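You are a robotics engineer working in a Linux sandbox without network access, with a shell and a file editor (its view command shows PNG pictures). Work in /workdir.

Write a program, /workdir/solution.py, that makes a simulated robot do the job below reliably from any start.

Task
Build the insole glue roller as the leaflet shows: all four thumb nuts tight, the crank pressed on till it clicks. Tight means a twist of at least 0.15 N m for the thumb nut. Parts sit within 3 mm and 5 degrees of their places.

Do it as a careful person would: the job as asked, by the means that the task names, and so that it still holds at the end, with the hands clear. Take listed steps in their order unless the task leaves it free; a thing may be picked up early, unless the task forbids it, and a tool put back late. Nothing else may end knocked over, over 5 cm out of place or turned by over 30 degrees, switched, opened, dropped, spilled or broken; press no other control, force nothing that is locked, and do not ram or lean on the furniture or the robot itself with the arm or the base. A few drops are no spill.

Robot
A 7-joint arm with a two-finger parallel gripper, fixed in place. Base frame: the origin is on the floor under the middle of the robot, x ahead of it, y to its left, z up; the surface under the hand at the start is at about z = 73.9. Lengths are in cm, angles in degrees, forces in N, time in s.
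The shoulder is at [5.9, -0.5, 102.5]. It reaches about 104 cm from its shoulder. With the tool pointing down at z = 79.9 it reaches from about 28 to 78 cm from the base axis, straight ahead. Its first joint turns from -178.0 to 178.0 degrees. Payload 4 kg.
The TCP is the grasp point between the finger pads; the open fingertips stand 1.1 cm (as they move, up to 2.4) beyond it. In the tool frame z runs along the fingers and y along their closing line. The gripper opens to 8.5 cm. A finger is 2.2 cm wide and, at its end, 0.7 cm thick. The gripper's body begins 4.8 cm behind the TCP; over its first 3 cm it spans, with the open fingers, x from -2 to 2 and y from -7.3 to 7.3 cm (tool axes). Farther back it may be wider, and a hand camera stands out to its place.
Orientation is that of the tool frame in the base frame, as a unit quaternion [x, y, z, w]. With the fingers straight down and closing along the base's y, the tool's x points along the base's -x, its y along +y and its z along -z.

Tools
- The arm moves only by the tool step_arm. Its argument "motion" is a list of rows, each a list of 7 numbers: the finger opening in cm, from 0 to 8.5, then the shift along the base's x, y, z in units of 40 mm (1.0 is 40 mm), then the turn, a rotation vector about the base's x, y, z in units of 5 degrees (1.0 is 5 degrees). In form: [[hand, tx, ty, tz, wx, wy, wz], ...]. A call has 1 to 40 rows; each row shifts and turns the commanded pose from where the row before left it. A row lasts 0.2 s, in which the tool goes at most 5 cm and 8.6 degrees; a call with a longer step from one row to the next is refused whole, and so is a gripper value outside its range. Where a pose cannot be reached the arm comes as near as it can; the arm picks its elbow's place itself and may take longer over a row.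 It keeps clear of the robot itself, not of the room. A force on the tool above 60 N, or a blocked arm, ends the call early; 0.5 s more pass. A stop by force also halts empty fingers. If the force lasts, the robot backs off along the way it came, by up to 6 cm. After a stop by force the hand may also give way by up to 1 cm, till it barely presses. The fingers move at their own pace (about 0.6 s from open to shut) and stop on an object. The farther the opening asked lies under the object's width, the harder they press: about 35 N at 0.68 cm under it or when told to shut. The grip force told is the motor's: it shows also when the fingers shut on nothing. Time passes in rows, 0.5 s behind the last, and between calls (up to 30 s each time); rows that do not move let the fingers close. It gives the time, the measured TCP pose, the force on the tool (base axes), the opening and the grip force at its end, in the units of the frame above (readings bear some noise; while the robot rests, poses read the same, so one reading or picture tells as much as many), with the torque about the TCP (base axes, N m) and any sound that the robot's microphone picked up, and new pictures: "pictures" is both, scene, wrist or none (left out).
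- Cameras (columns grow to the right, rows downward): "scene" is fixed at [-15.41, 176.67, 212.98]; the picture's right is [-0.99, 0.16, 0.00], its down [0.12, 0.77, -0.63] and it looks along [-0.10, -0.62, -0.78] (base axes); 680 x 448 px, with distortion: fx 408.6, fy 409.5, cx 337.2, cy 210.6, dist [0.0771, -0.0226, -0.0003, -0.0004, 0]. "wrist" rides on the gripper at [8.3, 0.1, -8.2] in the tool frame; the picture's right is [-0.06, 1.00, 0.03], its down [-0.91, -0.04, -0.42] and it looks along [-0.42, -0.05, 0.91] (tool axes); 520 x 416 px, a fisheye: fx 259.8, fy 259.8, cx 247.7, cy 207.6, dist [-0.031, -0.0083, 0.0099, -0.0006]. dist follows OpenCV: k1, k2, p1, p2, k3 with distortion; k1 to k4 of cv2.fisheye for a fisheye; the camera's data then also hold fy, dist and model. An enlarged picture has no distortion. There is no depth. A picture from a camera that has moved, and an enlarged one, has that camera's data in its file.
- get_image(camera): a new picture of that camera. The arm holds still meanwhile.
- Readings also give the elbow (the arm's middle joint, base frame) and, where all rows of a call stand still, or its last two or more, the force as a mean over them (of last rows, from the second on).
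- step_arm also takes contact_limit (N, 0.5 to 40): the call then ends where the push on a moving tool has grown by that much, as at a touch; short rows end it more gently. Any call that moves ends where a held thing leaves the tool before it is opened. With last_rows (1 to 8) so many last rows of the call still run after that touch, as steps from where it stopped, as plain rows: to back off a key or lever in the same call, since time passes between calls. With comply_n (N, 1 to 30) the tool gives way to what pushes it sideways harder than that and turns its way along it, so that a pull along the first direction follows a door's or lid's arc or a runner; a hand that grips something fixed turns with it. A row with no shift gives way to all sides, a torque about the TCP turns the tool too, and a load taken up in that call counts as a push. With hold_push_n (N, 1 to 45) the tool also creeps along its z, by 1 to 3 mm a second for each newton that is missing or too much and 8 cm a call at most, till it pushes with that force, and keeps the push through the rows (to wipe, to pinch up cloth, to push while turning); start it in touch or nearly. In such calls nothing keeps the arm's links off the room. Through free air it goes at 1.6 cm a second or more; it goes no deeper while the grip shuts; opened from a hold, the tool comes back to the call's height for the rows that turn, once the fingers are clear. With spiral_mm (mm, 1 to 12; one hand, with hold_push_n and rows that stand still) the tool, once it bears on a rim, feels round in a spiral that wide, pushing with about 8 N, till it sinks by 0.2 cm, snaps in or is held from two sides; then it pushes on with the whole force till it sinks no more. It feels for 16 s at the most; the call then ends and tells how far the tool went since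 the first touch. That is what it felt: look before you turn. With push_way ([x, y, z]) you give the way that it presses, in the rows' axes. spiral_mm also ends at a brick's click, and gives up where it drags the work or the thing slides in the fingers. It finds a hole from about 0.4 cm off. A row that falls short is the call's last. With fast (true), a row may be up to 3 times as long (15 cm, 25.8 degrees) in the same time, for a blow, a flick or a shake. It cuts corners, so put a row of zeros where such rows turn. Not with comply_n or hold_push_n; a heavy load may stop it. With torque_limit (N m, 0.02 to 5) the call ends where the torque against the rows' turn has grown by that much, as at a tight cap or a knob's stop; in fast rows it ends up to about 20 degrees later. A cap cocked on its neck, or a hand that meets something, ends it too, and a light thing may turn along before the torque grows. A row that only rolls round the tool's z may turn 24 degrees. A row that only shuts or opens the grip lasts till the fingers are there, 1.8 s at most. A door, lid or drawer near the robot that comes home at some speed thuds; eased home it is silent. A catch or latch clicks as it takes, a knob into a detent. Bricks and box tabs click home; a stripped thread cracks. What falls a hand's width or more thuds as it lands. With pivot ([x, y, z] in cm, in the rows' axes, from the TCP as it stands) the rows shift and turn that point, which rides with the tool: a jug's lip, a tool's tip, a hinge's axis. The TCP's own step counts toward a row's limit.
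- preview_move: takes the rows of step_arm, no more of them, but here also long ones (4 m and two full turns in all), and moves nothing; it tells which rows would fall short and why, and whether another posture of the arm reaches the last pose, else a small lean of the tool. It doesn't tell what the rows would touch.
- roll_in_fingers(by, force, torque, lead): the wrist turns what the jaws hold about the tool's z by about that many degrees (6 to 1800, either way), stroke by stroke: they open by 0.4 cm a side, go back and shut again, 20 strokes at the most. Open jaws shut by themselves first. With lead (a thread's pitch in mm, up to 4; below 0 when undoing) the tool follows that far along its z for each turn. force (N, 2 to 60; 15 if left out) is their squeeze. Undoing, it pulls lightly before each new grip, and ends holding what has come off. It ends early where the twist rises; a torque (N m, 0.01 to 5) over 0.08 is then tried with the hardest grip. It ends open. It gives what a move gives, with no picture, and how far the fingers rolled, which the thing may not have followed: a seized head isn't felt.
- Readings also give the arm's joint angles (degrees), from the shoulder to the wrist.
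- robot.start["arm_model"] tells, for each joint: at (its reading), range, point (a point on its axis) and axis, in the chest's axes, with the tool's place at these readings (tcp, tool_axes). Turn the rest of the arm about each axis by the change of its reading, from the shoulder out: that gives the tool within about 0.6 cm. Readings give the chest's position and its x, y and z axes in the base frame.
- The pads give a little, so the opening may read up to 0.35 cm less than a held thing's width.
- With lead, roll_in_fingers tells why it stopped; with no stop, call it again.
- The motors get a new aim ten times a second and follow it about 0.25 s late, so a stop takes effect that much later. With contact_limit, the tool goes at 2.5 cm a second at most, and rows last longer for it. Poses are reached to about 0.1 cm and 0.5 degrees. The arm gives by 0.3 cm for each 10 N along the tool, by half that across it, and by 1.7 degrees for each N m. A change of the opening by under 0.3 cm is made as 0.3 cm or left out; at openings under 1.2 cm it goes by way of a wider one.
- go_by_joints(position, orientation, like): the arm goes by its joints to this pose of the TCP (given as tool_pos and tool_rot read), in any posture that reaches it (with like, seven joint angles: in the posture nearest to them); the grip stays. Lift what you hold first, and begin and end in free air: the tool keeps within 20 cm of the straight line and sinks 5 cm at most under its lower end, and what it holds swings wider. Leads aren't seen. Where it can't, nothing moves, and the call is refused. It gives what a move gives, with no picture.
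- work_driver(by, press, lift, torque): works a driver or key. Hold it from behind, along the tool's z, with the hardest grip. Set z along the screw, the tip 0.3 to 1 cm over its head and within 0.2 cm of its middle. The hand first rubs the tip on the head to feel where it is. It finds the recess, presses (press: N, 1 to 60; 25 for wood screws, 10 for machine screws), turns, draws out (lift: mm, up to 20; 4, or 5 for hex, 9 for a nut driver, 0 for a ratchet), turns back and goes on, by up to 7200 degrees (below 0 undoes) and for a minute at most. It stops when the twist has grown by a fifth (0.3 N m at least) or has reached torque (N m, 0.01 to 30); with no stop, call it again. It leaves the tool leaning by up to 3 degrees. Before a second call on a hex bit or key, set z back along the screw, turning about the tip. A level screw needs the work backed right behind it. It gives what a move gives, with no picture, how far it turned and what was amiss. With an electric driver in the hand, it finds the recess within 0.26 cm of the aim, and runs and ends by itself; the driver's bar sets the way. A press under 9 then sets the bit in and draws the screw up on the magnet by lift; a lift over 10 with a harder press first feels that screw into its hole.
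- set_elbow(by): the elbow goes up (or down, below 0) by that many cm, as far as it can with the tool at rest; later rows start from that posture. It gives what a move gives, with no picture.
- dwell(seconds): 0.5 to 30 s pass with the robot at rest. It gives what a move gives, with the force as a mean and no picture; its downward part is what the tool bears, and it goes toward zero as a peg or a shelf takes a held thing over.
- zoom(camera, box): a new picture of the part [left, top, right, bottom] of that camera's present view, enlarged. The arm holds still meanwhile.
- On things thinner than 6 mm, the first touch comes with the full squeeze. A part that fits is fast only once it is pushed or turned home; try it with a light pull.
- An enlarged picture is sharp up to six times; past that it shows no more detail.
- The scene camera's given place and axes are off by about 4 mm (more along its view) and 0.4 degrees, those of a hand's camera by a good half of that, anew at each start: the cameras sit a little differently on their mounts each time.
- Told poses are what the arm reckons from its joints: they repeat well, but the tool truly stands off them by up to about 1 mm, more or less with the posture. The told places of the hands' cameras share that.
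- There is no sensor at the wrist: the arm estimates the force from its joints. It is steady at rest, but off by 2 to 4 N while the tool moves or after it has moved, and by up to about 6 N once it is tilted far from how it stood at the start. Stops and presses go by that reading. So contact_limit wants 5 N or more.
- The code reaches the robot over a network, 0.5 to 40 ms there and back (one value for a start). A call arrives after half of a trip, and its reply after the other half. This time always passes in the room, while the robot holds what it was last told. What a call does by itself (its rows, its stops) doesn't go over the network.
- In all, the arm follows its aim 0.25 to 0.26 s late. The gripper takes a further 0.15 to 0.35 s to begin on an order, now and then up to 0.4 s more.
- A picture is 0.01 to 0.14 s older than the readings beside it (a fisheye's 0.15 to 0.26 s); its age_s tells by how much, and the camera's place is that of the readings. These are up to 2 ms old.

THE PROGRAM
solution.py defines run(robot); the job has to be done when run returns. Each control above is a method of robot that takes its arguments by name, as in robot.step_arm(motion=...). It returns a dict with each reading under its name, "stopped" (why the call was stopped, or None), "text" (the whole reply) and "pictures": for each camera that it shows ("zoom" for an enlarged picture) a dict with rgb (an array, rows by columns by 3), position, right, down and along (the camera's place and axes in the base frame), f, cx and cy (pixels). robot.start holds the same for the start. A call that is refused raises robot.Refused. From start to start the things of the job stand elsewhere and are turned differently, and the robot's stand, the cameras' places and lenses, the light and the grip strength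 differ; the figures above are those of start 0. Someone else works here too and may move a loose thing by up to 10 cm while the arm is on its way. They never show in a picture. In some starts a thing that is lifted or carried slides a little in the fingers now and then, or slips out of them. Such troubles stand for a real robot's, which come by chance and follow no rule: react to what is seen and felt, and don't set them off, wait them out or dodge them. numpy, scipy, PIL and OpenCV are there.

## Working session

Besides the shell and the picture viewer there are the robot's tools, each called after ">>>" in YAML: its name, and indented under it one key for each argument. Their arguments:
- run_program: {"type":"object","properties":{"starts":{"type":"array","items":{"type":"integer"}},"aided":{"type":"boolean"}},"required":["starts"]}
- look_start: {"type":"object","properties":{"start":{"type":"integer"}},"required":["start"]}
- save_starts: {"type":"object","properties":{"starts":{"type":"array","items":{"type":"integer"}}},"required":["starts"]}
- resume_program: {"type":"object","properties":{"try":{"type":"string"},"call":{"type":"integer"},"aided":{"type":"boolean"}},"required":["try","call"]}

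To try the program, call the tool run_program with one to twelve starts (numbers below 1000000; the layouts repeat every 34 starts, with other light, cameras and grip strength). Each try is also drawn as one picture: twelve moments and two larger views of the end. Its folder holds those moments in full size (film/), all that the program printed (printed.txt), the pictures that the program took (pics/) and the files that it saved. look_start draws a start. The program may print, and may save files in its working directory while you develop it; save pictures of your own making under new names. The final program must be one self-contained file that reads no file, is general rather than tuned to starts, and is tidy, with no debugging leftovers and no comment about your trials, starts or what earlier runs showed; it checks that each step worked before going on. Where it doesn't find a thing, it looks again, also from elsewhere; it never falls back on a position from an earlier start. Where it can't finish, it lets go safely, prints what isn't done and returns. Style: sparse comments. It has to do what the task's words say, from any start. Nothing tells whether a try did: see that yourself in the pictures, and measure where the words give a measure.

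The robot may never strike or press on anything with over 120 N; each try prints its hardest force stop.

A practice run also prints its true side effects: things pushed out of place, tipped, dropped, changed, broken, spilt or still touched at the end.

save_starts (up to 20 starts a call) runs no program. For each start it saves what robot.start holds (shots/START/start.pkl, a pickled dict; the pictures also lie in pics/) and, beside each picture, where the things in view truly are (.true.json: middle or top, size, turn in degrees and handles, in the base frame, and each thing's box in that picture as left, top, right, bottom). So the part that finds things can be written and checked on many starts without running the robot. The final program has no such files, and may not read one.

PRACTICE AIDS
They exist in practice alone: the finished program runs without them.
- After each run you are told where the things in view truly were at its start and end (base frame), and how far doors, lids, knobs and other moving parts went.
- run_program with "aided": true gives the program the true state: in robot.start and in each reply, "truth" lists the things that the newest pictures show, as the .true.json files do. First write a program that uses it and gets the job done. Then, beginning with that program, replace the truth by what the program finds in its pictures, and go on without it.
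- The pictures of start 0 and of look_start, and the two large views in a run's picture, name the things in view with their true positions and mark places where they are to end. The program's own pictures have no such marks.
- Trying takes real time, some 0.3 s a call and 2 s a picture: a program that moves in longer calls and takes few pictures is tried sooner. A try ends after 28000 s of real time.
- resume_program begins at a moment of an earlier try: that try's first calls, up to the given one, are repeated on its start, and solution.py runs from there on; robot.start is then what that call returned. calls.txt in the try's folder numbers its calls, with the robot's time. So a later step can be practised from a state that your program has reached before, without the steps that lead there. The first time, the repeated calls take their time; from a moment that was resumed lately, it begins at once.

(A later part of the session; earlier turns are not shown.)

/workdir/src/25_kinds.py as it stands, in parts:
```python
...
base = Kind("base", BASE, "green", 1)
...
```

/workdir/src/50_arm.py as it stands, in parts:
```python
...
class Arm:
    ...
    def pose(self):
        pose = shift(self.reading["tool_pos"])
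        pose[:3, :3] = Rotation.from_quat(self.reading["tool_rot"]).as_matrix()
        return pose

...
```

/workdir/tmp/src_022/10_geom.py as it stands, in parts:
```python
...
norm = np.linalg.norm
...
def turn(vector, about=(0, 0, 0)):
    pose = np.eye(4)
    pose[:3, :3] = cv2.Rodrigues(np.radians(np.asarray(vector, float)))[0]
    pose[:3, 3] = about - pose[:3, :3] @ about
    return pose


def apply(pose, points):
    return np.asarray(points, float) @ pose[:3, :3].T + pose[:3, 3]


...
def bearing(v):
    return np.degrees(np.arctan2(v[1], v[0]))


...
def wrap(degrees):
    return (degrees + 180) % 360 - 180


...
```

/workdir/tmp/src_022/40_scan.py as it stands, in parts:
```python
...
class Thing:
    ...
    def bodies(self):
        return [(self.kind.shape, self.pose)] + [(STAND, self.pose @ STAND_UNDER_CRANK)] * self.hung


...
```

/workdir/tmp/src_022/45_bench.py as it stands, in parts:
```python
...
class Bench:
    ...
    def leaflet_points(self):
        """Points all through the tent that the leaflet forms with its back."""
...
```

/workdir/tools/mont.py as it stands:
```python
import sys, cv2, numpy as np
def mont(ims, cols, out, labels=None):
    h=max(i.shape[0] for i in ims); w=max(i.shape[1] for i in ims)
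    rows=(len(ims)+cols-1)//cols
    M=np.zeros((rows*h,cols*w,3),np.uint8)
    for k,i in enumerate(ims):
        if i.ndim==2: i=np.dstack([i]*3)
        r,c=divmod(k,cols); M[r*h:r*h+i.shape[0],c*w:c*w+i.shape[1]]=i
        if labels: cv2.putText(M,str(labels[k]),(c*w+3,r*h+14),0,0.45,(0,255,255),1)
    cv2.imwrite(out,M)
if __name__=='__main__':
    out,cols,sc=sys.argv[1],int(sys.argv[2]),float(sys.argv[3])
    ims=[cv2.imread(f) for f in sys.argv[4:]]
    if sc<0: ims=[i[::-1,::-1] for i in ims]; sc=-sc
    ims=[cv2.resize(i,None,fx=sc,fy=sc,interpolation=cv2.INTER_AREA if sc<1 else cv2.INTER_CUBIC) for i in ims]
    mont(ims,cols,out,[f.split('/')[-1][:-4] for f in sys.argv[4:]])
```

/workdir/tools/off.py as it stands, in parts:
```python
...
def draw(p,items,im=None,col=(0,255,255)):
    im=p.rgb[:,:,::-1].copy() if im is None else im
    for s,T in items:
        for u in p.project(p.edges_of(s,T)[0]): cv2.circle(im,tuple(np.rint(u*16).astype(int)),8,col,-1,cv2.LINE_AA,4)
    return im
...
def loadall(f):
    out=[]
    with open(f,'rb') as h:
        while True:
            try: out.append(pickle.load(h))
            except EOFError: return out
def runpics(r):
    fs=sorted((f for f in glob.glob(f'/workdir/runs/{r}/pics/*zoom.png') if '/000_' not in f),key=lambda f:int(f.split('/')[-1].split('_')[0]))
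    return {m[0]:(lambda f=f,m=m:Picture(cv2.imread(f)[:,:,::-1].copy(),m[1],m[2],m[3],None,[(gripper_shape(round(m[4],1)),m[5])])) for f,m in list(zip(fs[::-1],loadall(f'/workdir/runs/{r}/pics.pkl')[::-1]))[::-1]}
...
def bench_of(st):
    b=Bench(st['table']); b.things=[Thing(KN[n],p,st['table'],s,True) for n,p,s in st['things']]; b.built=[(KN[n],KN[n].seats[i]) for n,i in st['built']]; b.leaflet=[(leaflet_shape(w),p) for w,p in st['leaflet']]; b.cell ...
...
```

>>> run_program:
  starts: [510,547,583,619,654,694,730,767,802,844,879,917]
  aided: true

```text
start 510: the program ran to its end; ended at 2589 s after 1213 calls; force stops 0; side effects: none; picture: runs/024_start510/film.png
truly, at the start (base frame, cm): glue roller base middle [56.6, -3.3, 81.7], turned -176.0 degrees; glue trough middle [40.8, 12.4, 75.0], turned -51.0 degrees; bottom bearing middle [34.2, 0.0, 75.5], turned 177.0 degrees; bottom bearing middle [46.5, -46.6, 75.5], turned 95.0 degrees; ribbed roller middle [56.7, 27.4, 76.9], turned 176.0 degrees; feed plate middle [42.0, -2.6, 76.9], turned -90.0 degrees; middle bearing middle [77.7, -25.2, 76.1], turned -19.0 degrees; middle bearing middle [45.4, -19.9, 76.1], turned 43.0 degrees; rubber roller middle [64.5, 28.0, 76.9], turned -4.0 degrees; bearing cover middle [57.0, -39.4, 74.7], turned -131.0 degrees; bearing cover middle [52.3, -19.0, 74.7], turned -16.0 degrees; buffer sleeve middle [65.1, -27.8, 74.9], turned 56.0 degrees; buffer sleeve middle [72.8, -14.9, 74.9], turned 66.0 degrees; buffer sleeve middle [40.8, -26.3, 74.9], turned -174.0 degrees; buffer sleeve middle [71.5, -40.9, 74.9], turned 152.0 degrees; top bridge middle [42.5, 31.1, 74.4], turned -139.0 degrees
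truly, at the end (base frame, cm): glue roller base middle [56.6, -3.3, 81.7], turned -176.0 degrees; glue trough middle [56.7, -4.7, 76.6], turned 4.0 degrees; bottom bearing middle [48.9, -5.2, 77.1], turned -176.0 degrees; bottom bearing middle [64.5, -4.3, 77.1], turned -176.0 degrees; ribbed roller middle [55.6, -4.8, 78.6], turned 93.0 degrees; feed plate middle [56.3, 0.3, 78.5], turned -176.0 degrees; middle bearing middle [48.9, -5.3, 80.9], turned 3.0 degrees; middle bearing middle [64.5, -4.3, 80.9], turned 4.0 degrees; rubber roller middle [56.7, -4.7, 83.1], turned -86.0 degrees; bearing cover middle [64.5, -4.3, 83.9], turned 4.0 degrees; bearing cover middle [48.9, -5.2, 83.9], turned 3.0 degrees; buffer sleeve middle [64.3, -1.6, 85.7], turned 40.0 degrees; buffer sleeve middle [64.6, -6.9, 85.7], turned 162.0 degrees; top bridge middle [56.6, -4.7, 87.2], turned -176.0 degrees; thumb nut middle [64.6, -7.0, 89.3], turned 106.0 degrees; thumb nut middle [49.0, -8.0, 89.3], turned -102.0 degrees
The glue roller is built: all four thumb nuts are tight and the crank has clicked on.

start 547: the program ran to its end; ended at 1618 s after 792 calls; force stops 0; side effects: none; picture: runs/024_start547/film.png
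truly, at the start (base frame, cm): glue roller base middle [40.2, 37.8, 82.5], turned -40.0 degrees; glue trough middle [25.0, 32.2, 75.8], turned 112.0 degrees; bottom bearing middle [42.3, 54.2, 76.3], turned 139.0 degrees; bottom bearing middle [57.2, 30.2, 76.3], turned 66.0 degrees; ribbed roller middle [21.7, 54.5, 77.7], turned -135.0 degrees; feed plate middle [37.1, 19.5, 77.7], turned -127.0 degrees; middle bearing middle [65.3, 18.2, 76.9], turned 43.0 degrees; middle bearing middle [54.4, 43.4, 76.9], turned 156.0 degrees; rubber roller middle [26.5, 60.8, 77.7], turned 45.0 degrees; bearing cover middle [53.1, 2.4, 75.5], turned -104.0 degrees; bearing cover middle [60.9, 39.5, 75.5], turned 35.0 degrees; buffer sleeve middle [39.3, 8.7, 75.7], turned -55.0 degrees; buffer sleeve middle [49.6, 51.2, 75.7], turned -67.0 degrees; buffer sleeve middle [55.0, 16.0, 75.7], turned 24.0 degrees; buffer sleeve middle [78.5, 18.4, 75.7], turned -110.0 degrees; top bridge middle [11.3, 49.3, 75.2], turned -52.0 degrees
truly, at the end (base frame, cm): glue roller base middle [40.2, 37.8, 82.5], turned -40.0 degrees; bottom bearing middle [47.2, 33.9, 77.9], turned 141.0 degrees; feed plate middle [37.9, 34.9, 79.3], turned -39.0 degrees; middle bearing middle [35.2, 43.9, 81.7], turned 140.0 degrees; middle bearing middle [47.2, 33.9, 81.7], turned 141.0 degrees; rubber roller middle [41.2, 38.9, 83.9], turned -130.0 degrees; bearing cover middle [35.2, 43.9, 84.7], turned -40.0 degrees; bearing cover middle [47.2, 33.9, 84.7], turned 140.0 degrees; buffer sleeve middle [33.4, 41.8, 86.5], turned -18.0 degrees; buffer sleeve middle [36.9, 46.0, 86.5], turned -93.0 degrees; buffer sleeve middle [45.4, 31.8, 86.5], turned 44.0 degrees; buffer sleeve middle [48.9,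 35.9, 86.5], turned -73.0 degrees; top bridge middle [41.1, 38.9, 88.0], turned -39.0 degrees; thumb nut middle [48.9, 36.0, 90.1], turned -123.0 degrees; thumb nut middle [36.9, 45.9, 90.1], turned 76.0 degrees; thumb nut middle [45.4, 31.8, 90.1], turned -93.0 degrees
The glue roller is built: all four thumb nuts are tight and the crank has clicked on.

start 583: the program ran to its end; ended at 1406 s after 666 calls; force stops 0; side effects: none; picture: runs/024_start583/film.png
truly, at the start (base frame, cm): glue roller base middle [52.3, -0.5, 82.0], turned -68.0 degrees; glue trough middle [39.9, 11.3, 75.2], turned -140.0 degrees; bottom bearing middle [46.6, -29.5, 75.7], turned 98.0 degrees; bottom bearing middle [66.9, -39.5, 75.7], turned -33.0 degrees; ribbed roller middle [48.0, 25.1, 77.1], turned -168.0 degrees; feed plate middle [38.4, -2.9, 77.2], turned -60.0 degrees; middle bearing middle [71.3, -20.3, 76.4], turned 55.0 degrees; middle bearing middle [39.5, -15.8, 76.4], turned -99.0 degrees; rubber roller middle [55.5, 27.8, 77.1], turned 12.0 degrees; bearing cover middle [74.3, -31.2, 75.0], turned 87.0 degrees; bearing cover middle [50.9, -43.0, 75.0], turned 64.0 degrees; buffer sleeve middle [57.2, 14.4, 75.1], turned 74.0 degrees; top bridge middle [34.0, 24.0, 74.7], turned -131.0 degrees; thumb nut middle [52.3, -16.5, 74.9], turned -1.0 degrees; thumb nut middle [60.2, -11.7, 74.9], turned -6.0 degrees; hand crank middle [58.2, -40.2, 78.7], turned -78.0 degrees
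truly, at the end (base frame, cm): glue roller base middle [52.3, -0.5, 82.0], turned -68.0 degrees; bottom bearing middle [56.5, -7.2, 77.3], turned 112.0 degrees; bottom bearing middle [50.8, 7.3, 77.3], turned -69.0 degrees; ribbed roller middle [54.0, -1.0, 78.9], turned -159.0 degrees; feed plate middle [48.9, -1.9, 78.8], turned -68.0 degrees; middle bearing middle [56.5, -7.3, 81.2], turned 111.0 degrees; middle bearing middle [50.8, 7.2, 81.2], turned -68.0 degrees; rubber roller middle [53.7, 0.1, 83.3], turned 22.0 degrees; bearing cover middle [56.5, -7.3, 84.2], turned 111.0 degrees; bearing cover middle [50.8, 7.3, 84.2], turned 112.0 degrees; buffer sleeve middle [59.0, -6.3, 86.0], turned 104.0 degrees; buffer sleeve middle [54.0, -8.3, 86.0], turned -38.0 degrees; buffer sleeve middle [53.3, 8.3, 86.0], turned -116.0 degrees; buffer sleeve middle [48.3, 6.3, 86.0], turned 134.0 degrees; top bridge middle [53.7, 0.0, 87.5], turned -69.0 degrees; thumb nut middle [54.0, -8.2, 89.5], turned 26.0 degrees
The glue roller is built: all four thumb nuts are tight and the crank has clicked on.

start 619: the program ran to its end; ended at 1530 s after 712 calls; force stops 0; side effects: pressed on wallx+ with the arm or base; picture: runs/024_start619/film.png
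truly, at the start (base frame, cm): glue roller base middle [44.7, 7.9, 82.6], turned -77.0 degrees; glue trough middle [30.5, 14.8, 75.8], turned -87.0 degrees; bottom bearing middle [27.9, -23.8, 76.3], turned 1.0 degrees; bottom bearing middle [37.7, -12.8, 76.3], turned 3.0 degrees; ribbed roller middle [46.7, 34.3, 77.7], turned 179.0 degrees; feed plate middle [29.4, 0.2, 77.8], turned 39.0 degrees; middle bearing middle [40.5, -19.4, 77.0], turned -81.0 degrees; middle bearing middle [57.1, -9.4, 77.0], turned 19.0 degrees; rubber roller middle [54.5, 35.2, 77.7], turned -1.0 degrees; bearing cover middle [36.1, -38.0, 75.5], turned -14.0 degrees; bearing cover middle [48.0, -25.8, 75.5], turned 7.0 degrees; buffer sleeve middle [49.8, -10.3, 75.7], turned -19.0 degrees; buffer sleeve middle [34.4, -30.5, 75.7], turned 139.0 degrees; buffer sleeve middle [75.1, -15.9, 75.7], turned -33.0 degrees; buffer sleeve middle [48.6, -7.1, 75.7], turned 118.0 degrees; top bridge middle [33.3, 36.4, 75.2], turned 127.0 degrees
truly, at the end (base frame, cm): glue roller base middle [44.7, 7.9, 82.6], turned -77.0 degrees; glue trough middle [46.2, 8.2, 77.4], turned 103.0 degrees; bottom bearing middle [44.3, 15.8, 77.9], turned 103.0 degrees; bottom bearing middle [47.9, 0.6, 77.9], turned 104.0 degrees; ribbed roller middle [46.4, 7.3, 79.5], turned -166.0 degrees; feed plate middle [41.1, 7.0, 79.4], turned -76.0 degrees; middle bearing middle [47.9, 0.6, 81.8], turned -76.0 degrees; middle bearing middle [44.3, 15.8, 81.8], turned -77.0 degrees; rubber roller middle [46.1, 8.2, 83.9], turned 14.0 degrees; bearing cover middle [48.0, 0.6, 84.8], turned 104.0 degrees; bearing cover middle [44.2, 15.8, 84.8], turned 103.0 degrees; buffer sleeve middle [50.5, 1.3, 86.6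], turned 55.0 degrees; buffer sleeve middle [45.3, 0.0, 86.6], turned -8.0 degrees; top bridge middle [46.1, 8.3, 88.1], turned -77.0 degrees; thumb nut middle [41.7, 15.2, 90.1], turned 63.0 degrees; thumb nut middle [46.9, 16.4, 90.1], turned -79.0 degrees
Stopped, because the crank does not go on. Not built in: 1 x crank.

start 654: the program ran to its end; ended at 1615 s after 731 calls; force stops 0; side effects: none; picture: runs/024_start654/film.png
truly, at the start (base frame, cm): glue roller base middle [41.4, -30.1, 81.4], turned -116.0 degrees; glue trough middle [36.0, -10.8, 74.7], turned 138.0 degrees; bottom bearing middle [28.6, -46.1, 75.2], turned -24.0 degrees; bottom bearing middle [26.1, -70.2, 75.2], turned 117.0 degrees; ribbed roller middle [53.4, -7.9, 76.6], turned 148.0 degrees; feed plate middle [11.9, -46.2, 76.6], turned -112.0 degrees; middle bearing middle [29.1, -18.4, 75.8], turned -51.0 degrees; middle bearing middle [45.8, -64.8, 75.8], turned -45.0 degrees; rubber roller middle [60.5, -11.2, 76.6], turned -32.0 degrees; bearing cover middle [6.0, -45.1, 74.4], turned 156.0 degrees; bearing cover middle [2.4, -58.1, 74.4], turned -23.0 degrees; buffer sleeve middle [25.9, -30.6, 74.6], turned 151.0 degrees; buffer sleeve middle [47.2, -40.3, 74.6], turned 107.0 degrees; buffer sleeve middle [10.6, -66.1, 74.6], turned 10.0 degrees; buffer sleeve middle [49.4, -44.2, 74.6], turned -14.0 degrees; top bridge middle [43.2, 3.8, 74.1], turned 80.0 degrees
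truly, at the end (base frame, cm): glue roller base middle [41.4, -30.1, 81.4], turned -116.0 degrees; bottom bearing middle [39.4, -37.7, 76.8], turned 65.0 degrees; bottom bearing middle [46.1, -23.6, 76.8], turned -116.0 degrees; ribbed roller middle [42.3, -31.5, 78.3], turned -25.0 degrees; feed plate middle [38.1, -28.5, 78.2], turned -115.0 degrees; middle bearing middle [39.4, -37.8, 80.6], turned -116.0 degrees; middle bearing middle [46.1, -23.6, 80.6], turned 65.0 degrees; rubber roller middle [42.8, -30.7, 82.8], turned 155.0 degrees; bearing cover middle [46.1, -23.6, 83.6], turned -115.0 degrees; bearing cover middle [39.4, -37.8, 83.6], turned -116.0 degrees; buffer sleeve middle [43.6, -22.5, 85.4], turned -179.0 degrees; buffer sleeve middle [41.8, -38.9, 85.4], turned 57.0 degrees; buffer sleeve middle [37.0, -36.6, 85.4], turned 74.0 degrees; buffer sleeve middle [48.5, -24.8, 85.4], turned 21.0 degrees; top bridge middle [42.7, -30.6, 86.9], turned -115.0 degrees; thumb nut middle [36.9, -36.5, 89.0], turned 18.0 degrees
The glue roller is built: all four thumb nuts are tight and the crank has clicked on.

start 694: the program ran to its end; ended at 1139 s after 531 calls; force stops 0; side effects: none; picture: runs/024_start694/film.png
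truly, at the start (base frame, cm): glue roller base middle [40.1, 45.1, 82.3], turned 143.0 degrees; glue trough middle [26.3, 39.4, 75.6], turned -49.0 degrees; bottom bearing middle [55.9, 48.3, 76.1], turned -112.0 degrees; bottom bearing middle [64.1, 39.8, 76.1], turned -42.0 degrees; ribbed roller middle [20.4, 62.2, 77.5], turned -133.0 degrees; feed plate middle [36.0, 25.1, 77.5], turned -50.0 degrees; middle bearing middle [47.3, 22.2, 76.7], turned -23.0 degrees; middle bearing middle [78.3, 34.8, 76.7], turned -59.0 degrees; rubber roller middle [24.9, 68.7, 77.5], turned 47.0 degrees; bearing cover middle [79.9, 19.6, 75.3], turned 91.0 degrees; bearing cover middle [53.7, 17.2, 75.3], turned 129.0 degrees; buffer sleeve middle [69.3, 30.0, 75.5], turned -148.0 degrees; buffer sleeve middle [53.2, 33.7, 75.5], turned 15.0 degrees; top bridge middle [13.9, 49.4, 75.0], turned -145.0 degrees; thumb nut middle [39.9, 60.4, 75.2], turned -102.0 degrees; thumb nut middle [65.1, 25.8, 75.2], turned 6.0 degrees
truly, at the end (base frame, cm): glue roller base middle [40.1, 45.1, 82.3], turned 143.0 degrees; glue trough middle [39.2, 44.0, 77.2], turned -37.0 degrees; bottom bearing middle [33.0, 48.7, 77.7], turned -37.0 degrees; bottom bearing middle [45.5, 39.3, 77.7], turned -37.0 degrees; ribbed roller middle [38.4, 44.6, 79.2], turned 53.0 degrees; feed plate middle [42.3, 48.1, 79.1], turned 143.0 degrees; middle bearing middle [45.5, 39.3, 81.5], turned -37.0 degrees; middle bearing middle [32.9, 48.7, 81.5], turned -37.0 degrees; rubber roller middle [39.2, 44.0, 83.7], turned 53.0 degrees; bearing cover middle [45.5, 39.3, 84.5], turned 143.0 degrees; bearing cover middle [33.0, 48.7, 84.5], turned 143.0 degrees; buffer sleeve middle [43.8, 37.1, 86.3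], turned -140.0 degrees; buffer sleeve middle [47.0, 41.5, 86.3], turned -81.0 degrees; buffer sleeve middle [34.6, 50.9, 86.3], turned -109.0 degrees; buffer sleeve middle [31.3, 46.5, 86.3], turned 53.0 degrees; top bridge middle [39.2, 44.0, 87.8], turned 143.0 degrees
The glue roller is built: all four thumb nuts are tight and the crank has clicked on.

start 730: the program ran to its end; ended at 1477 s after 558 calls; force stops 0; side effects: none; picture: runs/024_start730/film.png
truly, at the start (base frame, cm): glue roller base middle [46.8, 20.8, 82.5], turned -72.0 degrees; glue trough middle [29.5, 26.8, 75.7], turned -76.0 degrees; bottom bearing middle [60.1, 26.8, 76.2], turned -91.0 degrees; bottom bearing middle [56.1, -0.7, 76.2], turned -165.0 degrees; ribbed roller middle [43.4, 46.9, 77.6], turned -173.0 degrees; feed plate middle [32.3, 10.3, 77.7], turned -92.0 degrees; middle bearing middle [31.2, -8.0, 76.9], turned 147.0 degrees; middle bearing middle [57.2, -23.8, 76.9], turned -110.0 degrees; rubber roller middle [51.0, 49.0, 77.6], turned 7.0 degrees; bearing cover middle [51.0, -1.2, 75.4], turned 166.0 degrees; bearing cover middle [62.8, -17.3, 75.4], turned -138.0 degrees; buffer sleeve middle [57.5, -13.2, 75.6], turned -56.0 degrees; buffer sleeve middle [37.9, -4.1, 75.6], turned -104.0 degrees; buffer sleeve middle [55.0, -8.7, 75.6], turned -158.0 degrees; top bridge middle [30.8, 49.7, 75.1], turned -90.0 degrees; thumb nut middle [66.6, -5.5, 75.4], turned 168.0 degrees
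truly, at the end (base frame, cm): glue roller base middle [46.8, 20.8, 82.5], turned -72.0 degrees; glue trough middle [47.0, -35.0, 75.7], turned 120.0 degrees; bottom bearing middle [60.1, 26.8, 76.2], turned -91.0 degrees; bottom bearing middle [56.1, -0.7, 76.2], turned -165.0 degrees; ribbed roller middle [43.4, 46.9, 77.6], turned -173.0 degrees; feed plate middle [32.3, 10.3, 77.7], turned -92.0 degrees; middle bearing middle [31.2, -8.0, 76.9], turned 147.0 degrees; middle bearing middle [57.2, -23.8, 76.9], turned -110.0 degrees; rubber roller middle [51.0, 49.0, 77.6], turned 7.0 degrees; bearing cover middle [51.0, -1.2, 75.4], turned 166.0 degrees; bearing cover middle [62.8, -17.3, 75.4], turned -138.0 degrees; buffer sleeve middle [57.5, -13.2, 75.6], turned -56.0 degrees; buffer sleeve middle [60.1, 15.3, 75.6], turned -163.0 degrees; buffer sleeve middle [37.9, -4.1, 75.6], turned -104.0 degrees; buffer sleeve middle [55.0, -8.7, 75.6], turned -158.0 degrees; top bridge middle [30.8, 49.7, 75.1], turned -90.0 degrees
Stopped, because the glue trough does not go on. Not built in: 1 x glue trough, 2 x bottom bearing, 1 x ribbed roller, 1 x feed plate, 2 x middle bearing, 1 x rubber roller, 2 x bearing cover, 4 x buffer sleeve, 1 x top bridge, 4 x thumb nut, 1 x crank.

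start 767: the program ran to its end; ended at 1450 s after 690 calls; force stops 0; side effects: none; picture: runs/024_start767/film.png
truly, at the start (base frame, cm): glue roller base middle [35.6, 46.4, 81.3], turned 71.0 degrees; glue trough middle [18.2, 34.1, 74.6], turned -17.0 degrees; bottom bearing middle [42.7, 25.9, 75.1], turned 53.0 degrees; bottom bearing middle [48.1, 6.7, 75.1], turned -135.0 degrees; ribbed roller middle [14.6, 55.9, 76.5], turned -129.0 degrees; feed plate middle [29.4, 23.5, 76.5], turned -33.0 degrees; middle bearing middle [52.7, 15.7, 75.7], turned 156.0 degrees; middle bearing middle [51.9, 36.7, 75.7], turned 154.0 degrees; rubber roller middle [18.7, 62.7, 76.5], turned 51.0 degrees; bearing cover middle [65.9, 17.6, 74.3], turned -145.0 degrees; bearing cover middle [78.7, 35.1, 74.3], turned -145.0 degrees; buffer sleeve middle [42.5, 15.1, 74.5], turned 115.0 degrees; buffer sleeve middle [49.8, 46.0, 74.5], turned -85.0 degrees; buffer sleeve middle [51.8, 28.8, 74.5], turned -151.0 degrees; buffer sleeve middle [64.3, 35.1, 74.5], turned 60.0 degrees; top bridge middle [3.8, 45.8, 74.0], turned -56.0 degrees
truly, at the end (base frame, cm): glue roller base middle [35.6, 46.4, 81.3], turned 71.0 degrees; glue trough middle [34.2, 46.9, 76.2], turned 71.0 degrees; bottom bearing middle [31.6, 39.5, 76.7], turned 70.0 degrees; bottom bearing middle [36.8, 54.2, 76.7], turned -109.0 degrees; ribbed roller middle [34.5, 47.9, 78.2], turned -19.0 degrees; feed plate middle [39.1, 45.2, 78.1], turned 70.0 degrees; middle bearing middle [36.8, 54.3, 80.5], turned -109.0 degrees; middle bearing middle [31.6, 39.5, 80.5], turned -109.0 degrees; rubber roller middle [34.3, 46.9, 82.7], turned -19.0 degrees; bearing cover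 middle [31.6, 39.5, 83.5], turned -109.0 degrees; bearing cover middle [36.8, 54.3, 83.5], turned -109.0 degrees; buffer sleeve middle [39.3, 53.3, 85.3], turned -42.0 degrees; buffer sleeve middle [34.1, 38.7, 85.3], turned -101.0 degrees; buffer sleeve middle [34.2, 55.2, 85.3], turned 85.0 degrees; top bridge middle [34.2, 46.9, 86.8], turned -110.0 degrees; thumb nut middle [29.1, 40.4, 88.9], turned -38.0 degrees
The glue roller is built: all four thumb nuts are tight and the crank has clicked on.

start 802: the program ran to its end; ended at 1692 s after 776 calls; force stops 0; side effects: none; picture: runs/024_start802/film.png
truly, at the start (base frame, cm): glue roller base middle [47.4, 31.4, 81.2], turned -66.0 degrees; glue trough middle [33.8, 24.3, 74.5], turned -133.0 degrees; bottom bearing middle [75.1, 1.6, 75.0], turned -39.0 degrees; bottom bearing middle [65.5, 13.9, 75.0], turned -108.0 degrees; ribbed roller middle [33.9, 50.4, 76.4], turned -145.0 degrees; feed plate middle [39.9, 14.7, 76.5], turned -41.0 degrees; middle bearing middle [45.4, 0.7, 75.6], turned -163.0 degrees; middle bearing middle [53.0, 11.7, 75.6], turned 122.0 degrees; rubber roller middle [39.7, 55.7, 76.4], turned 35.0 degrees; bearing cover middle [58.0, 3.4, 74.2], turned -152.0 degrees; bearing cover middle [56.0, -6.0, 74.2], turned -165.0 degrees; buffer sleeve middle [88.0, 19.4, 74.4], turned 70.0 degrees; buffer sleeve middle [54.7, 38.1, 74.4], turned -85.0 degrees; buffer sleeve middle [60.5, 19.5, 74.4], turned -153.0 degrees; buffer sleeve middle [62.6, -16.5, 74.4], turned 12.0 degrees; top bridge middle [25.9, 39.9, 73.9], turned -65.0 degrees
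truly, at the end (base frame, cm): glue roller base middle [47.4, 31.4, 81.2], turned -66.0 degrees; bottom bearing middle [45.5, 39.1, 76.6], turned -66.0 degrees; bottom bearing middle [52.0, 24.9, 76.6], turned -65.0 degrees; ribbed roller middle [49.2, 31.0, 78.2], turned -155.0 degrees; feed plate middle [44.0, 29.9, 78.1], turned -66.0 degrees; middle bearing middle [52.0, 24.9, 80.4], turned 114.0 degrees; middle bearing middle [45.5, 39.1, 80.4], turned -66.0 degrees; rubber roller middle [48.7, 32.0, 82.6], turned 25.0 degrees; bearing cover middle [52.0, 24.9, 83.5], turned -66.0 degrees; bearing cover middle [45.5, 39.1, 83.5], turned 115.0 degrees; buffer sleeve middle [47.9, 40.2, 85.3], turned 122.0 degrees; buffer sleeve middle [54.4, 26.0, 85.3], turned -42.0 degrees; buffer sleeve middle [43.0, 38.0, 85.3], turned 85.0 degrees; buffer sleeve middle [49.5, 23.8, 85.3], turned 32.0 degrees; top bridge middle [48.7, 32.0, 86.8], turned -65.0 degrees; thumb nut middle [47.9, 40.2, 88.8], turned -36.0 degrees
The glue roller is built: all four thumb nuts are tight and the crank has clicked on.

start 844: the program ran to its end; ended at 1303 s after 597 calls; force stops 0; side effects: none; picture: runs/024_start844/film.png
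truly, at the start (base frame, cm): glue roller base middle [36.2, 38.8, 81.8], turned -54.0 degrees; glue trough middle [19.4, 41.1, 75.1], turned -61.0 degrees; bottom bearing middle [59.3, 36.0, 75.6], turned 104.0 degrees; bottom bearing middle [45.9, 11.9, 75.6], turned -75.0 degrees; ribbed roller middle [23.3, 62.3, 77.0], turned -145.0 degrees; feed plate middle [23.5, 24.3, 77.0], turned 124.0 degrees; middle bearing middle [40.1, 22.8, 76.2], turned -129.0 degrees; middle bearing middle [50.3, 28.2, 76.2], turned 62.0 degrees; rubber roller middle [29.1, 67.7, 77.0], turned 35.0 degrees; bearing cover middle [36.9, 13.3, 74.8], turned -58.0 degrees; bearing cover middle [52.4, 47.6, 74.8], turned 27.0 degrees; buffer sleeve middle [33.3, 22.7, 75.0], turned 91.0 degrees; buffer sleeve middle [67.2, 14.4, 75.0], turned 36.0 degrees; buffer sleeve middle [60.8, 27.1, 75.0], turned -63.0 degrees; buffer sleeve middle [55.1, 21.4, 75.0], turned -105.0 degrees; top bridge middle [4.3, 62.2, 74.5], turned 138.0 degrees
truly, at the end (base frame, cm): glue roller base middle [36.2, 38.8, 81.8], turned -54.0 degrees; bottom bearing middle [32.8, 46.0, 77.2], turned 126.0 degrees; bottom bearing middle [41.9, 33.3, 77.2], turned -55.0 degrees; ribbed roller middle [37.9, 38.8, 78.8], turned -145.0 degrees; feed plate middle [33.3, 36.6, 78.6], turned -55.0 degrees; middle bearing middle [32.8, 46.0, 81.0], turned -54.0 degrees; middle bearing middle [41.9, 33.2, 81.0], turned 125.0 degrees; rubber roller middle [37.3, 39.6, 83.2], turned 35.0 degrees; bearing cover middle [41.9, 33.3, 84.0], turned -55.0 degrees; bearing cover middle [32.8, 46.0, 84.0], turned 126.0 degrees; buffer sleeve middle [35.1, 47.6, 85.8], turned 98.0 degrees; buffer sleeve middle [30.7,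 44.4, 85.8], turned 57.0 degrees; buffer sleeve middle [39.7, 31.7, 85.8], turned -58.0 degrees; buffer sleeve middle [44.1, 34.8, 85.8], turned -130.0 degrees; top bridge middle [37.4, 39.6, 87.3], turned 125.0 degrees; thumb nut middle [39.7, 31.7, 89.4], turned -132.0 degrees
The glue roller is built: all four thumb nuts are tight and the crank has clicked on.

start 879: the program ran to its end; ended at 1622 s after 771 calls; force stops 0; side effects: none; picture: runs/024_start879/film.png
truly, at the start (base frame, cm): glue roller base middle [64.9, -0.9, 82.2], turned 59.0 degrees; glue trough middle [49.4, 10.8, 75.5], turned 163.0 degrees; bottom bearing middle [44.7, 2.6, 76.0], turned -93.0 degrees; bottom bearing middle [41.6, -48.1, 76.0], turned -159.0 degrees; ribbed roller middle [65.5, 23.4, 77.4], turned 171.0 degrees; feed plate middle [51.6, -25.8, 77.4], turned 177.0 degrees; middle bearing middle [38.1, -21.0, 76.6], turned -179.0 degrees; middle bearing middle [70.2, -26.3, 76.6], turned 100.0 degrees; rubber roller middle [73.4, 23.2, 77.4], turned -9.0 degrees; bearing cover middle [48.1, -17.2, 75.2], turned 84.0 degrees; bearing cover middle [38.4, -38.7, 75.2], turned 138.0 degrees; buffer sleeve middle [66.6, -21.1, 75.4], turned -95.0 degrees; buffer sleeve middle [63.7, -16.4, 75.4], turned -101.0 degrees; buffer sleeve middle [49.0, -11.2, 75.4], turned -1.0 degrees; buffer sleeve middle [51.3, 4.1, 75.4], turned -41.0 degrees; top bridge middle [53.8, 29.1, 74.9], turned 105.0 degrees
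truly, at the end (base frame, cm): glue roller base middle [64.9, -0.9, 82.2], turned 59.0 degrees; glue trough middle [63.8, -0.1, 77.1], turned -121.0 degrees; bottom bearing middle [67.7, 6.5, 77.6], turned -121.0 degrees; bottom bearing middle [59.6, -6.8, 77.6], turned -121.0 degrees; ribbed roller middle [64.3, 0.8, 79.1], turned -31.0 degrees; feed plate middle [68.1, -2.8, 79.0], turned 59.0 degrees; middle bearing middle [67.7, 6.6, 81.4], turned 59.0 degrees; middle bearing middle [59.7, -6.8, 81.4], turned 59.0 degrees; rubber roller middle [63.6, -0.2, 83.6], turned -31.0 degrees; bearing cover middle [59.7, -6.8, 84.4], turned -121.0 degrees; bearing cover middle [67.7, 6.5, 84.4], turned -121.0 degrees; buffer sleeve middle [65.4, 8.0, 86.2], turned -62.0 degrees; buffer sleeve middle [70.0, 5.1, 86.2], turned -48.0 degrees; buffer sleeve middle [62.0, -8.2, 86.2], turned -3.0 degrees; buffer sleeve middle [57.3, -5.4, 86.2], turned -42.0 degrees; top bridge middle [63.7, -0.1, 87.7], turned 59.0 degrees
The glue roller is built: all four thumb nuts are tight and the crank has clicked on.

start 917: the program ran to its end; ended at 2014 s after 989 calls; force stops 0; side effects: none; picture: runs/024_start917/film.png
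truly, at the start (base frame, cm): glue roller base middle [31.5, 55.5, 81.3], turned -2.0 degrees; glue trough middle [10.8, 39.9, 74.6], turned -64.0 degrees; bottom bearing middle [63.0, 36.2, 75.1], turned -161.0 degrees; bottom bearing middle [38.9, 37.0, 75.1], turned -35.0 degrees; ribbed roller middle [9.8, 63.6, 76.5], turned -132.0 degrees; feed plate middle [22.8, 31.1, 76.6], turned 36.0 degrees; middle bearing middle [30.0, 26.4, 75.7], turned 40.0 degrees; middle bearing middle [59.7, 25.1, 75.7], turned 63.0 degrees; rubber roller middle [14.3, 70.1, 76.5], turned 48.0 degrees; bearing cover middle [39.3, 16.1, 74.3], turned -36.0 degrees; bearing cover middle [69.8, 24.1, 74.3], turned 29.0 degrees; buffer sleeve middle [53.1, 47.3, 74.5], turned -55.0 degrees; buffer sleeve middle [43.4, 26.8, 74.5], turned 143.0 degrees; buffer sleeve middle [40.0, 9.8, 74.5], turned 99.0 degrees; buffer sleeve middle [42.7, 30.7, 74.5], turned 104.0 degrees; top bridge middle [-1.2, 55.4, 74.0], turned -33.0 degrees
truly, at the end (base frame, cm): glue roller base middle [31.5, 55.5, 81.3], turned -2.0 degrees; glue trough middle [31.5, 57.0, 76.2], turned 178.0 degrees; bottom bearing middle [39.3, 56.8, 76.7], turned 178.0 degrees; bottom bearing middle [23.7, 57.2, 76.7], turned -2.0 degrees; ribbed roller middle [32.6, 57.0, 78.3], turned -92.0 degrees; feed plate middle [31.3, 51.8, 78.2], turned -2.0 degrees; middle bearing middle [39.3, 56.7, 80.5], turned -1.0 degrees; middle bearing middle [23.7, 57.2, 80.5], turned 178.0 degrees; rubber roller middle [31.5, 57.0, 82.7], turned -92.0 degrees; bearing cover middle [39.3, 56.7, 83.6], turned 178.0 degrees; bearing cover middle [23.8, 57.2, 83.6], turned 178.0 degrees; buffer sleeve middle [23.7, 54.5, 85.4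], turned -24.0 degrees; buffer sleeve middle [39.2, 54.0, 85.4], turned 154.0 degrees; buffer sleeve middle [23.8, 59.9, 85.4], turned 139.0 degrees; buffer sleeve middle [39.3, 59.3, 88.4], turned 155.0 degrees; top bridge middle [-1.2, 55.4, 74.0], turned -33.0 degrees
Stopped, because no buffer sleeve is to be seen. Not built in: 1 x buffer sleeve, 1 x top bridge, 4 x thumb nut, 1 x crank.
```

```bash
cd /workdir; cat > tools/t.sh <<'EOF'
#!/bin/sh
awk -v a=$2 -v b=$3 '$1>=a && $1<=b' /workdir/runs/$1/trace.txt | sed -E 's/mean force: \[[^]]*\]//; s/; the commanded.*//; s/step_arm //; s/contact_limit/cl/' | cut -c1-${4:-210}
EOF
chmod +x tools/t.sh; grep -n "" runs/024_start619/log.txt | sed -n '/crank/,$p' | cut -d: -f2- | grep -v identify | cut -c1-150 | head -24; echo; grep -v "identify\|inhand" runs/024_start730/log.txt | cut -c1-130 | head -22; echo; grep -v "identify" runs/024_start917/log.txt | tail -22 | cut -c1-130
```

```text
[63] missing []
[63] SNAP 124.0
[63] glue trough direct cost 0.0 2.09 0.77 w 5.8 tilt 0.0 0.0 drop 0
[72]   inhand [ 0.02 -0.02 -0.  ] [-0.1  -0.23  0.06] [0.88 0.82] 5.8 18.3
[74]   inhand [-0.01  0.02  0.01] [-0.16 -0.18  0.08] [0.87 0.81] 5.8 18.8
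[77]   left 0.04 want 0 entry 0.23 [-1.1  1.2  6.2]
[82]   seen [-0.    0.06  0.04 -0.15] [1.01 0.96]
[82] SNAP 168.5
[82] bottom bearing direct cost 0.2 0.36 1.69 w 1.78 tilt 0.0 0.0 drop 0.3
[91]   inhand [-0.03 -0.    0.12] [-0.06 -0.25 -0.04] [1.03 0.97] 1.8 31.5
[93]   inhand [-0.05  0.    0.15] [-0.27 -0.24 -0.06] [1.04 0.98] 1.8 31.8
[96]   left 0.46 want 0.3 entry 14.11 [-0.4  2.4 -1.5]
[101]   seen [ 0.02 -0.01 -0.03 -0.22] [1.03 0.98]
[101] SNAP 212.7
[101] bottom bearing direct cost 0.9 0.8 1.1 w 1.78 tilt 0.0 0.0 drop 0
[110]   inhand [-0.04  0.    0.16] [ 0.02 -0.04 -0.08] [1.03 0.97] 1.8 22.8
[112]   inhand [-0.05  0.02  0.14] [-0.04 -0.04 -0.04] [1.04 0.98] 1.8 23.3
[115]   left 0.16 want 0 entry 14.11 [-1.9  0.5  1.1]
[120]   seen [ 0.03 -0.01 -0.09  0.12] [1.03 0.98]
[120] SNAP 256.3
[120] ribbed roller direct cost 0.0 0.23 1.04 w 4.38 tilt 0.0 0.0 drop 0
[129]   inhand [-0.    0.01  0.1 ] [-0.   -0.57  0.  ] [0.81 0.75] 4.37 31.5
[131] DROPPED ribbed roller  [48.15 16.53 21.11] on base
[131] TROUBLE injected drop

[73] missing []
[73] SNAP 209.5
[73] glue trough RELAY cost 0.0 0.43 0.11 w 5.8 tilt 0.0 0.0 drop 0
[90] glue trough RELAY cost 0.0 0.15 0.17 w 5.8 tilt 0.0 0.0 drop 0
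[106] glue trough RELAY cost 0.0 0.15 0.15 w 5.8 tilt 0.0 0.0 drop 0
[122] glue trough RELAY cost 0.0 0.17 0.03 w 5.8 tilt 0.0 0.0 drop 0
[138] glue trough RELAY cost 0.0 0.02 0.16 w 5.8 tilt 0.0 0.0 drop 0
[154] glue trough RELAY cost 0.0 0.17 0.06 w 5.8 tilt 0.0 0.0 drop 0
[170] glue trough RELAY cost 0.0 0.08 0.19 w 5.8 tilt 0.0 0.0 drop 0
[186] glue trough RELAY cost 0.0 0.18 0.04 w 5.8 tilt 0.0 0.0 drop 0
[202] glue trough RELAY cost 0.0 0.06 0.19 w 5.8 tilt 0.0 0.0 drop 0
[218] glue trough RELAY cost 0.0 0.18 0.04 w 5.8 tilt 0.0 0.0 drop 0
[234] glue trough RELAY cost 0.0 0.06 0.19 w 5.8 tilt 0.0 0.0 drop 0
[250] glue trough RELAY cost 0.0 0.18 0.05 w 5.8 tilt 0.0 0.0 drop 0
[266] glue trough RELAY cost 0.0 0.06 0.19 w 5.8 tilt 0.0 0.0 drop 0
[282] glue trough RELAY cost 0.0 0.18 0.05 w 5.8 tilt 0.0 0.0 drop 0
[298] glue trough RELAY cost 0.0 0.06 0.2 w 5.8 tilt 0.0 0.0 drop 0
[314] glue trough RELAY cost 0.0 0.19 0.05 w 5.8 tilt 0.0 0.0 drop 0
[330] glue trough RELAY cost 0.0 0.07 0.2 w 5.8 tilt 0.0 0.0 drop 0
[346] glue trough RELAY cost 0.0 0.19 0.05 w 5.8 tilt 0.0 0.0 drop 0
[362] glue trough RELAY cost 0.0 0.03 0.12 w 5.8 tilt 0.0 0.0 drop 0
[378] glue trough RELAY cost 0.0 0.1 0.07 w 5.8 tilt 0.0 0.0 drop 0

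[697]   SLID [ 0.57 -0.    0.93] 12.43
[700]   left 2.91 want 0 entry 4.78 [-0.8  1.5  2. ]
[703]   inhand [-0.15 -0.03  0.18] [-0.06  1.29  0.01] [0.87 0.8 ] 1.68 5.7
[703]   SLID [-0.13 -0.   -0.1 ] -0.0
[706]   left 3.12 want 0.3 entry 4.78 [-0.2  0.6  2.7]
[709]   inhand [-0.05 -0.05  0.17] [ 0.1   7.1  -0.01] [0.86 0.75] 1.68 5.8
[709]   SLID [-0.14  0.   -0.15] 5.82
[712]   left 2.11 want 0.9 entry 4.78 [0.2 1.2 2.7]
[715]   inhand [0.09 0.01 0.17] [-0.09  2.97  0.02] [0.74 0.72] 1.68 5.6
[717]   left 1.29 want 0.9 entry 4.78 [-0.7  0.8  6.6]
[722]   seen [ 0.    0.    1.65 -0.  ] [0.28 0.41]
[722] TROUBLE the buffer sleeve does not sit on its seat
[739]   TRUTH (array([39.3, 59.3, 88.4]), 155.0, 0) cpu 0.23
[754]   TRUTH (array([39.2, 54. , 85.4]), 154.0, 0) cpu 0.25
[784]   examined buffer sleeve [57.37 14.67 75.27] 4 [54.03 16.58 74.49] 162.92 0.0
[785]   TRUTH [] cpu 2.1
[846] TROUBLE no buffer sleeve is to be seen
[875]   TRUTH (array([39.2, 54. , 85.4]), 154.0, 0) cpu 0.31
[902]   examined buffer sleeve [57.33 14.81 75.26] 4 [57.22 15.12 74.92] 7.91 0.0
[903]   TRUTH [] cpu 2.97
[922]   TRUTH (array([39.2, 54. , 85.4]), 154.0, 0) cpu 0.29
[976] TROUBLE no buffer sleeve is to be seen
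```

```bash
cd /workdir && cat > tmp/t2.py <<'EOF'
exec(open('/workdir/tools/off.py').read())
for f in sorted(glob.glob('/workdir/runs/02[234]_*/state.pkl')):
    st=loadall(f)[0]; b=bench_of(st); az=bearing(b.base.pose[:3,3]-(6,0,0))
    if not b.leaflet: print(f,'no leaflet'); continue
    w,T=st['leaflet'][0]; L=b.leaflet_points()
    print(f.split('/')[-2][9:],int(f.split('/')[-2][9:])%34,w,apply(turn(-az*Z),T[:3,3]-b.base.pose[:3,3])[:2].round(),round(wrap(bearing(T[:3,0])-az+90)),round(norm((L-b.base.pose[:3,3])[:,:2],axis=1).min()),end=' | ')
r='024_start730'; st=loadall(f'/workdir/runs/{r}/state.pkl')[0]; b=bench_of(st); P=runpics(r)
ns=[n for n in sorted(P) if n<73 and P[n]().f<420]; ns=ns[1:2]+ns[2:4]
mont([draw(P[n](),b.bodies()+b.leaflet) for n in ns],3,'/workdir/tmp/a.png',ns)
EOF
python tmp/t2.py; sed -n '/crank /,$p' runs/024_start619/log.txt | grep -v identify | grep -A22 -m1 "crank [dR]" | cut -c1-170
```

```text
1 1 45.0 [20.  9.] -3 20 | 11 11 45.0 [15. -4.] -15 15 | 21 21 45.0 [11. -7.] -12 12 | 30 30 47.0 [14. -3.] 3 13 | 32 32 41.0 [ 18. -12.] -15 21 | 6 6 45.0 [18. -2.] -3 17 | 114 12 43.0 [20. -6.] -9 21 | 149 13 41.0 [21.  2.] -18 19 | 185 15 43.0 [22. -8.] -15 23 | 221 17 41.0 [21. -6.] -3 21 | 256 18 45.0 [19.  0.] 0 19 | 294 22 41.0 [ 14. -17.] -21 19 | 330 24 43.0 [14.  0.] -12 13 | 365 25 43.0 [27.  2.] -15 25 | 400 26 45.0 [16. -1.] -12 16 | 439 31 43.0 [19. -3.] -3 19 | 444 2 47.0 [17. -7.] -12 18 | 480 4 43.0 [21.  9.] 0 21 | 510 0 45.0 [21. 12.] 3 21 | 547 3 39.0 [20. -4.] -3 20 | 583 5 39.0 [22.  9.] 12 23 | 619 7 39.0 [22.  5.] -9 20 | 654 8 41.0 [18.  1.] 12 17 | 694 14 39.0 [23.  3.] -3 23 | 730 16 47.0 [ 1. 19.] -21 0 | 767 19 41.0 [ 16. -16.] -3 17 | 802 20 47.0 [21. -4.] 0 21 | 844 28 47.0 [23. -7.] -15 23 | 879 29 43.0 [ 19. -11.]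 -6 20 | 917 33 43.0 [11. -7.] -15 12 | [569] crank direct cost 0.17 0.43 1.38 w 2.2 tilt 10.0 10.0 drop 0
[579]   inhand [ 0.01 -0.02  0.07] [ 0.32 -0.24 -0.05] [0.82 0.76] 2.29 31.6
[582] DROPPED crank  [ 45.57 -27.47  12.1 ] 
[582] TROUBLE injected drop
[601]   examined crank [ 45.9  -44.96  77.29] 4 [ 45.27 -45.67  75.76] 128.7 0.93
[602]   TRUTH (array([ 45.2, -45.7,  75.7]), -147.0, 139) cpu 3.65
[602] crank RELAY cost 7.08 1.51 1.03 w 5.5 tilt 30.95 24.81 drop 0
[603] TROUBLE stopped in row 35: the arm was blocked (forearm on something outside); the commanded pose is now the measured one
[606] crank RELAY cost 7.08 1.49 1.05 w 5.5 tilt 30.95 24.81 drop 0
[607] TROUBLE stopped in row 7: the arm was blocked; the commanded pose is now the measured one
[610] crank RELAY cost 7.08 1.49 1.05 w 5.5 tilt 30.95 24.81 drop 0
[611] TROUBLE stopped in row 7: the arm was blocked (forearm on something outside); the commanded pose is now the measured one
[614] crank RELAY cost 7.08 1.49 1.05 w 5.5 tilt 30.95 24.81 drop 0
[615] TROUBLE stopped in row 6: the arm was blocked; the commanded pose is now the measured one
[617] crank RELAY cost 7.08 1.5 1.05 w 5.5 tilt 30.95 24.81 drop 0
[618] TROUBLE stopped in row 3: the arm was blocked (forearm on something outside); the commanded pose is now the measured one
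[621] crank RELAY cost 7.08 1.5 1.05 w 5.5 tilt 30.95 24.81 drop 0
[622] TROUBLE stopped in row 6: the arm was blocked (forearm on something outside); the commanded pose is now the measured one
[625] crank RELAY cost 7.08 1.5 1.04 w 5.5 tilt 30.95 24.81 drop 0
[626] TROUBLE stopped in row 6: the arm was blocked (forearm on something outside); the commanded pose is now the measured one
[629] crank RELAY cost 7.08 1.5 1.04 w 5.5 tilt 30.95 24.81 drop 0
[630] TROUBLE stopped in row 6: the arm was blocked (forearm on something outside); the commanded pose is now the measured one
[633] crank RELAY cost 7.08 1.5 1.04 w 5.5 tilt 30.95 24.81 drop 0
```

View /workdir/tmp/a.png

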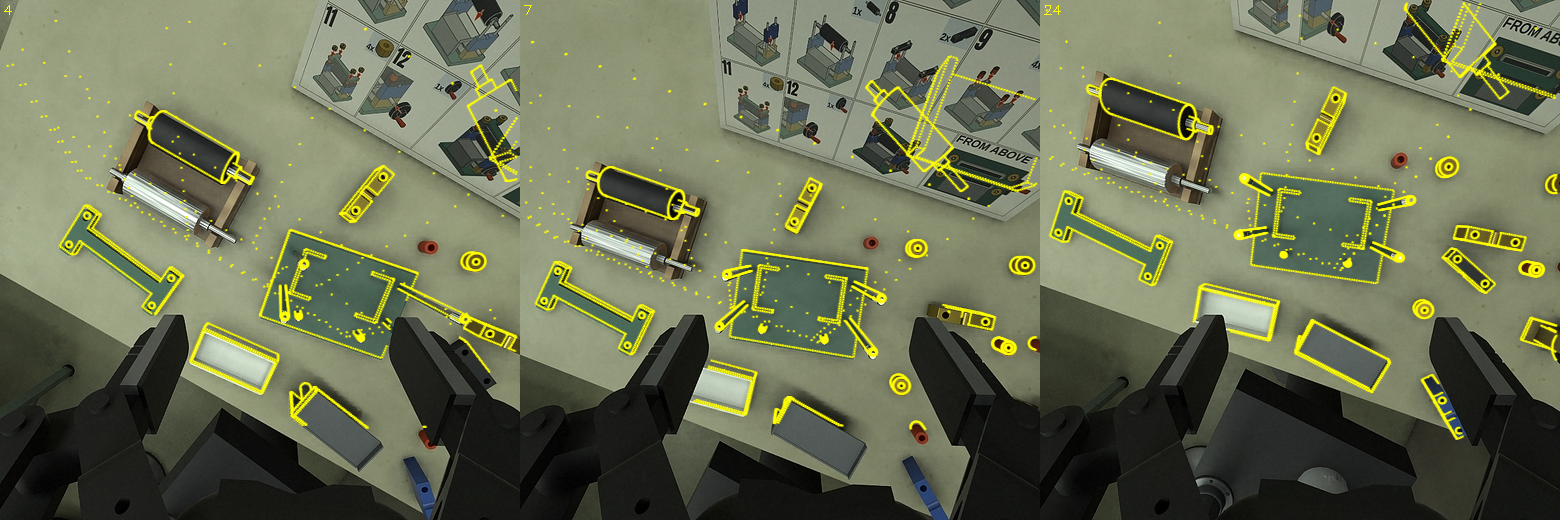

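```bash
cd /workdir && tools/t.sh 024_start619 590 607; cat > tmp/t3.py <<'EOF'
exec(open('/workdir/tools/off.py').read())
r='024_start619'; st=loadall(f'/workdir/runs/{r}/state.pkl')[-1]; b=bench_of(st); P=runpics(r)
ns=[n for n in sorted(P) if 585<n<602 and P[n]().f<420]; print(ns)
fs=sorted(glob.glob(f'/workdir/runs/{r}/film/*')); print([f.split('/')[-1] for f in fs])
im=cv2.imread([f for f in fs if 'wrist' not in f][-3]); 
mont([P[ns[0]]().rgb[:,:,::-1].copy(),cv2.resize(im,(789,520))],2,'/workdir/tmp/a.png',ns[:2])
EOF
python tmp/t3.py
```

```text
592 17 {} 1246.9 [40.19, -49.85, 98.6] [-0.5, 3.0, 2.5] [-0.45, 0.01, -0.14] 8.53 0.0 [-47.6, 48.8, 38.7, 50.0, -39.5, 94.5, -62.5] 
595 34 {} 1254.3 [51.66, -40.12, 98.57] [-1.1, 2.5, 0.6] [-0.25, -0.22, 0.02] 8.53 0.1 [-29.6, 46.9, 14.5, 48.1, 2.3, 87.9, 81.3] 
598 preview_move 17 {} None None None None None None None every row is in reach
599 17 {} 1258.3 [44.56, -37.54, 98.6] [-0.7, 1.0, 1.2] [-0.07, -0.14, 0.11] 8.53 0.0 [-40.6, 26.7, -1.3, 84.4, 10.2, 59.1, 136.4] 
603 40 {} 1273.5 [45.86, -42.95, 95.41] [2.9, 2.4, 1.6] [-0.54, 0.51, 0.15] 8.53 0.0 [-49.0, 58.5, 28.0, 35.8, -39.6, 108.8, -28.2] the forearm leant on something, up to 54 N | hardest press of base, trunk or a
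604 5 {} 1275.0 [45.86, -42.95, 95.41] [2.4, 2.4, 1.4] [-0.54, 0.45, 0.14] 8.53 0.0 [-49.1, 58.6, 28.0, 35.7, -39.6, 108.9, -28.3]  | hardest press of base, trunk or arm so far: 51 N | stops so far: 1
605 5 {} 1276.5 [45.87, -42.97, 96.96] [0.2, 3.2, 0.2] [-0.48, 0.15, -0.01] 8.53 0.1 [-49.6, 58.3, 27.8, 33.2, -39.8, 111.1, -29.7] hardest press of base, trunk or arm so far: 51 N | stops so far: 1
606 1 {} 1277.2 [45.87, -42.96, 96.93] [0.2, 3.2, 0.2] [-0.49, 0.15, -0.01] 8.53 0.1 [-49.6, 58.3, 27.8, 33.2, -39.8, 111.1, -29.7]  | hardest press of base, trunk or arm so far: 51 N | stops so far: 1
607 13 {} 1283.5 [45.86, -42.36, 96.4] [2.7, 2.8, 3.3] [-0.65, 0.53, 0.15] 8.53 0.0 [-49.3, 58.2, 28.1, 35.3, -40.6, 110.6, -35.8] the forearm leant on something, up to 19 N | hardest press of base, trunk or ar
[587, 590, 593, 596, 600]
['00_0s.png', '01_52s.png', '02_107s.png', '03_159s.png', '04_231s.png', '05_369s.png', '06_513s.png', '07_802s.png', '08_940s.png', '09_1099s.png', '10_1359s.png', '11_1530s.png']
```

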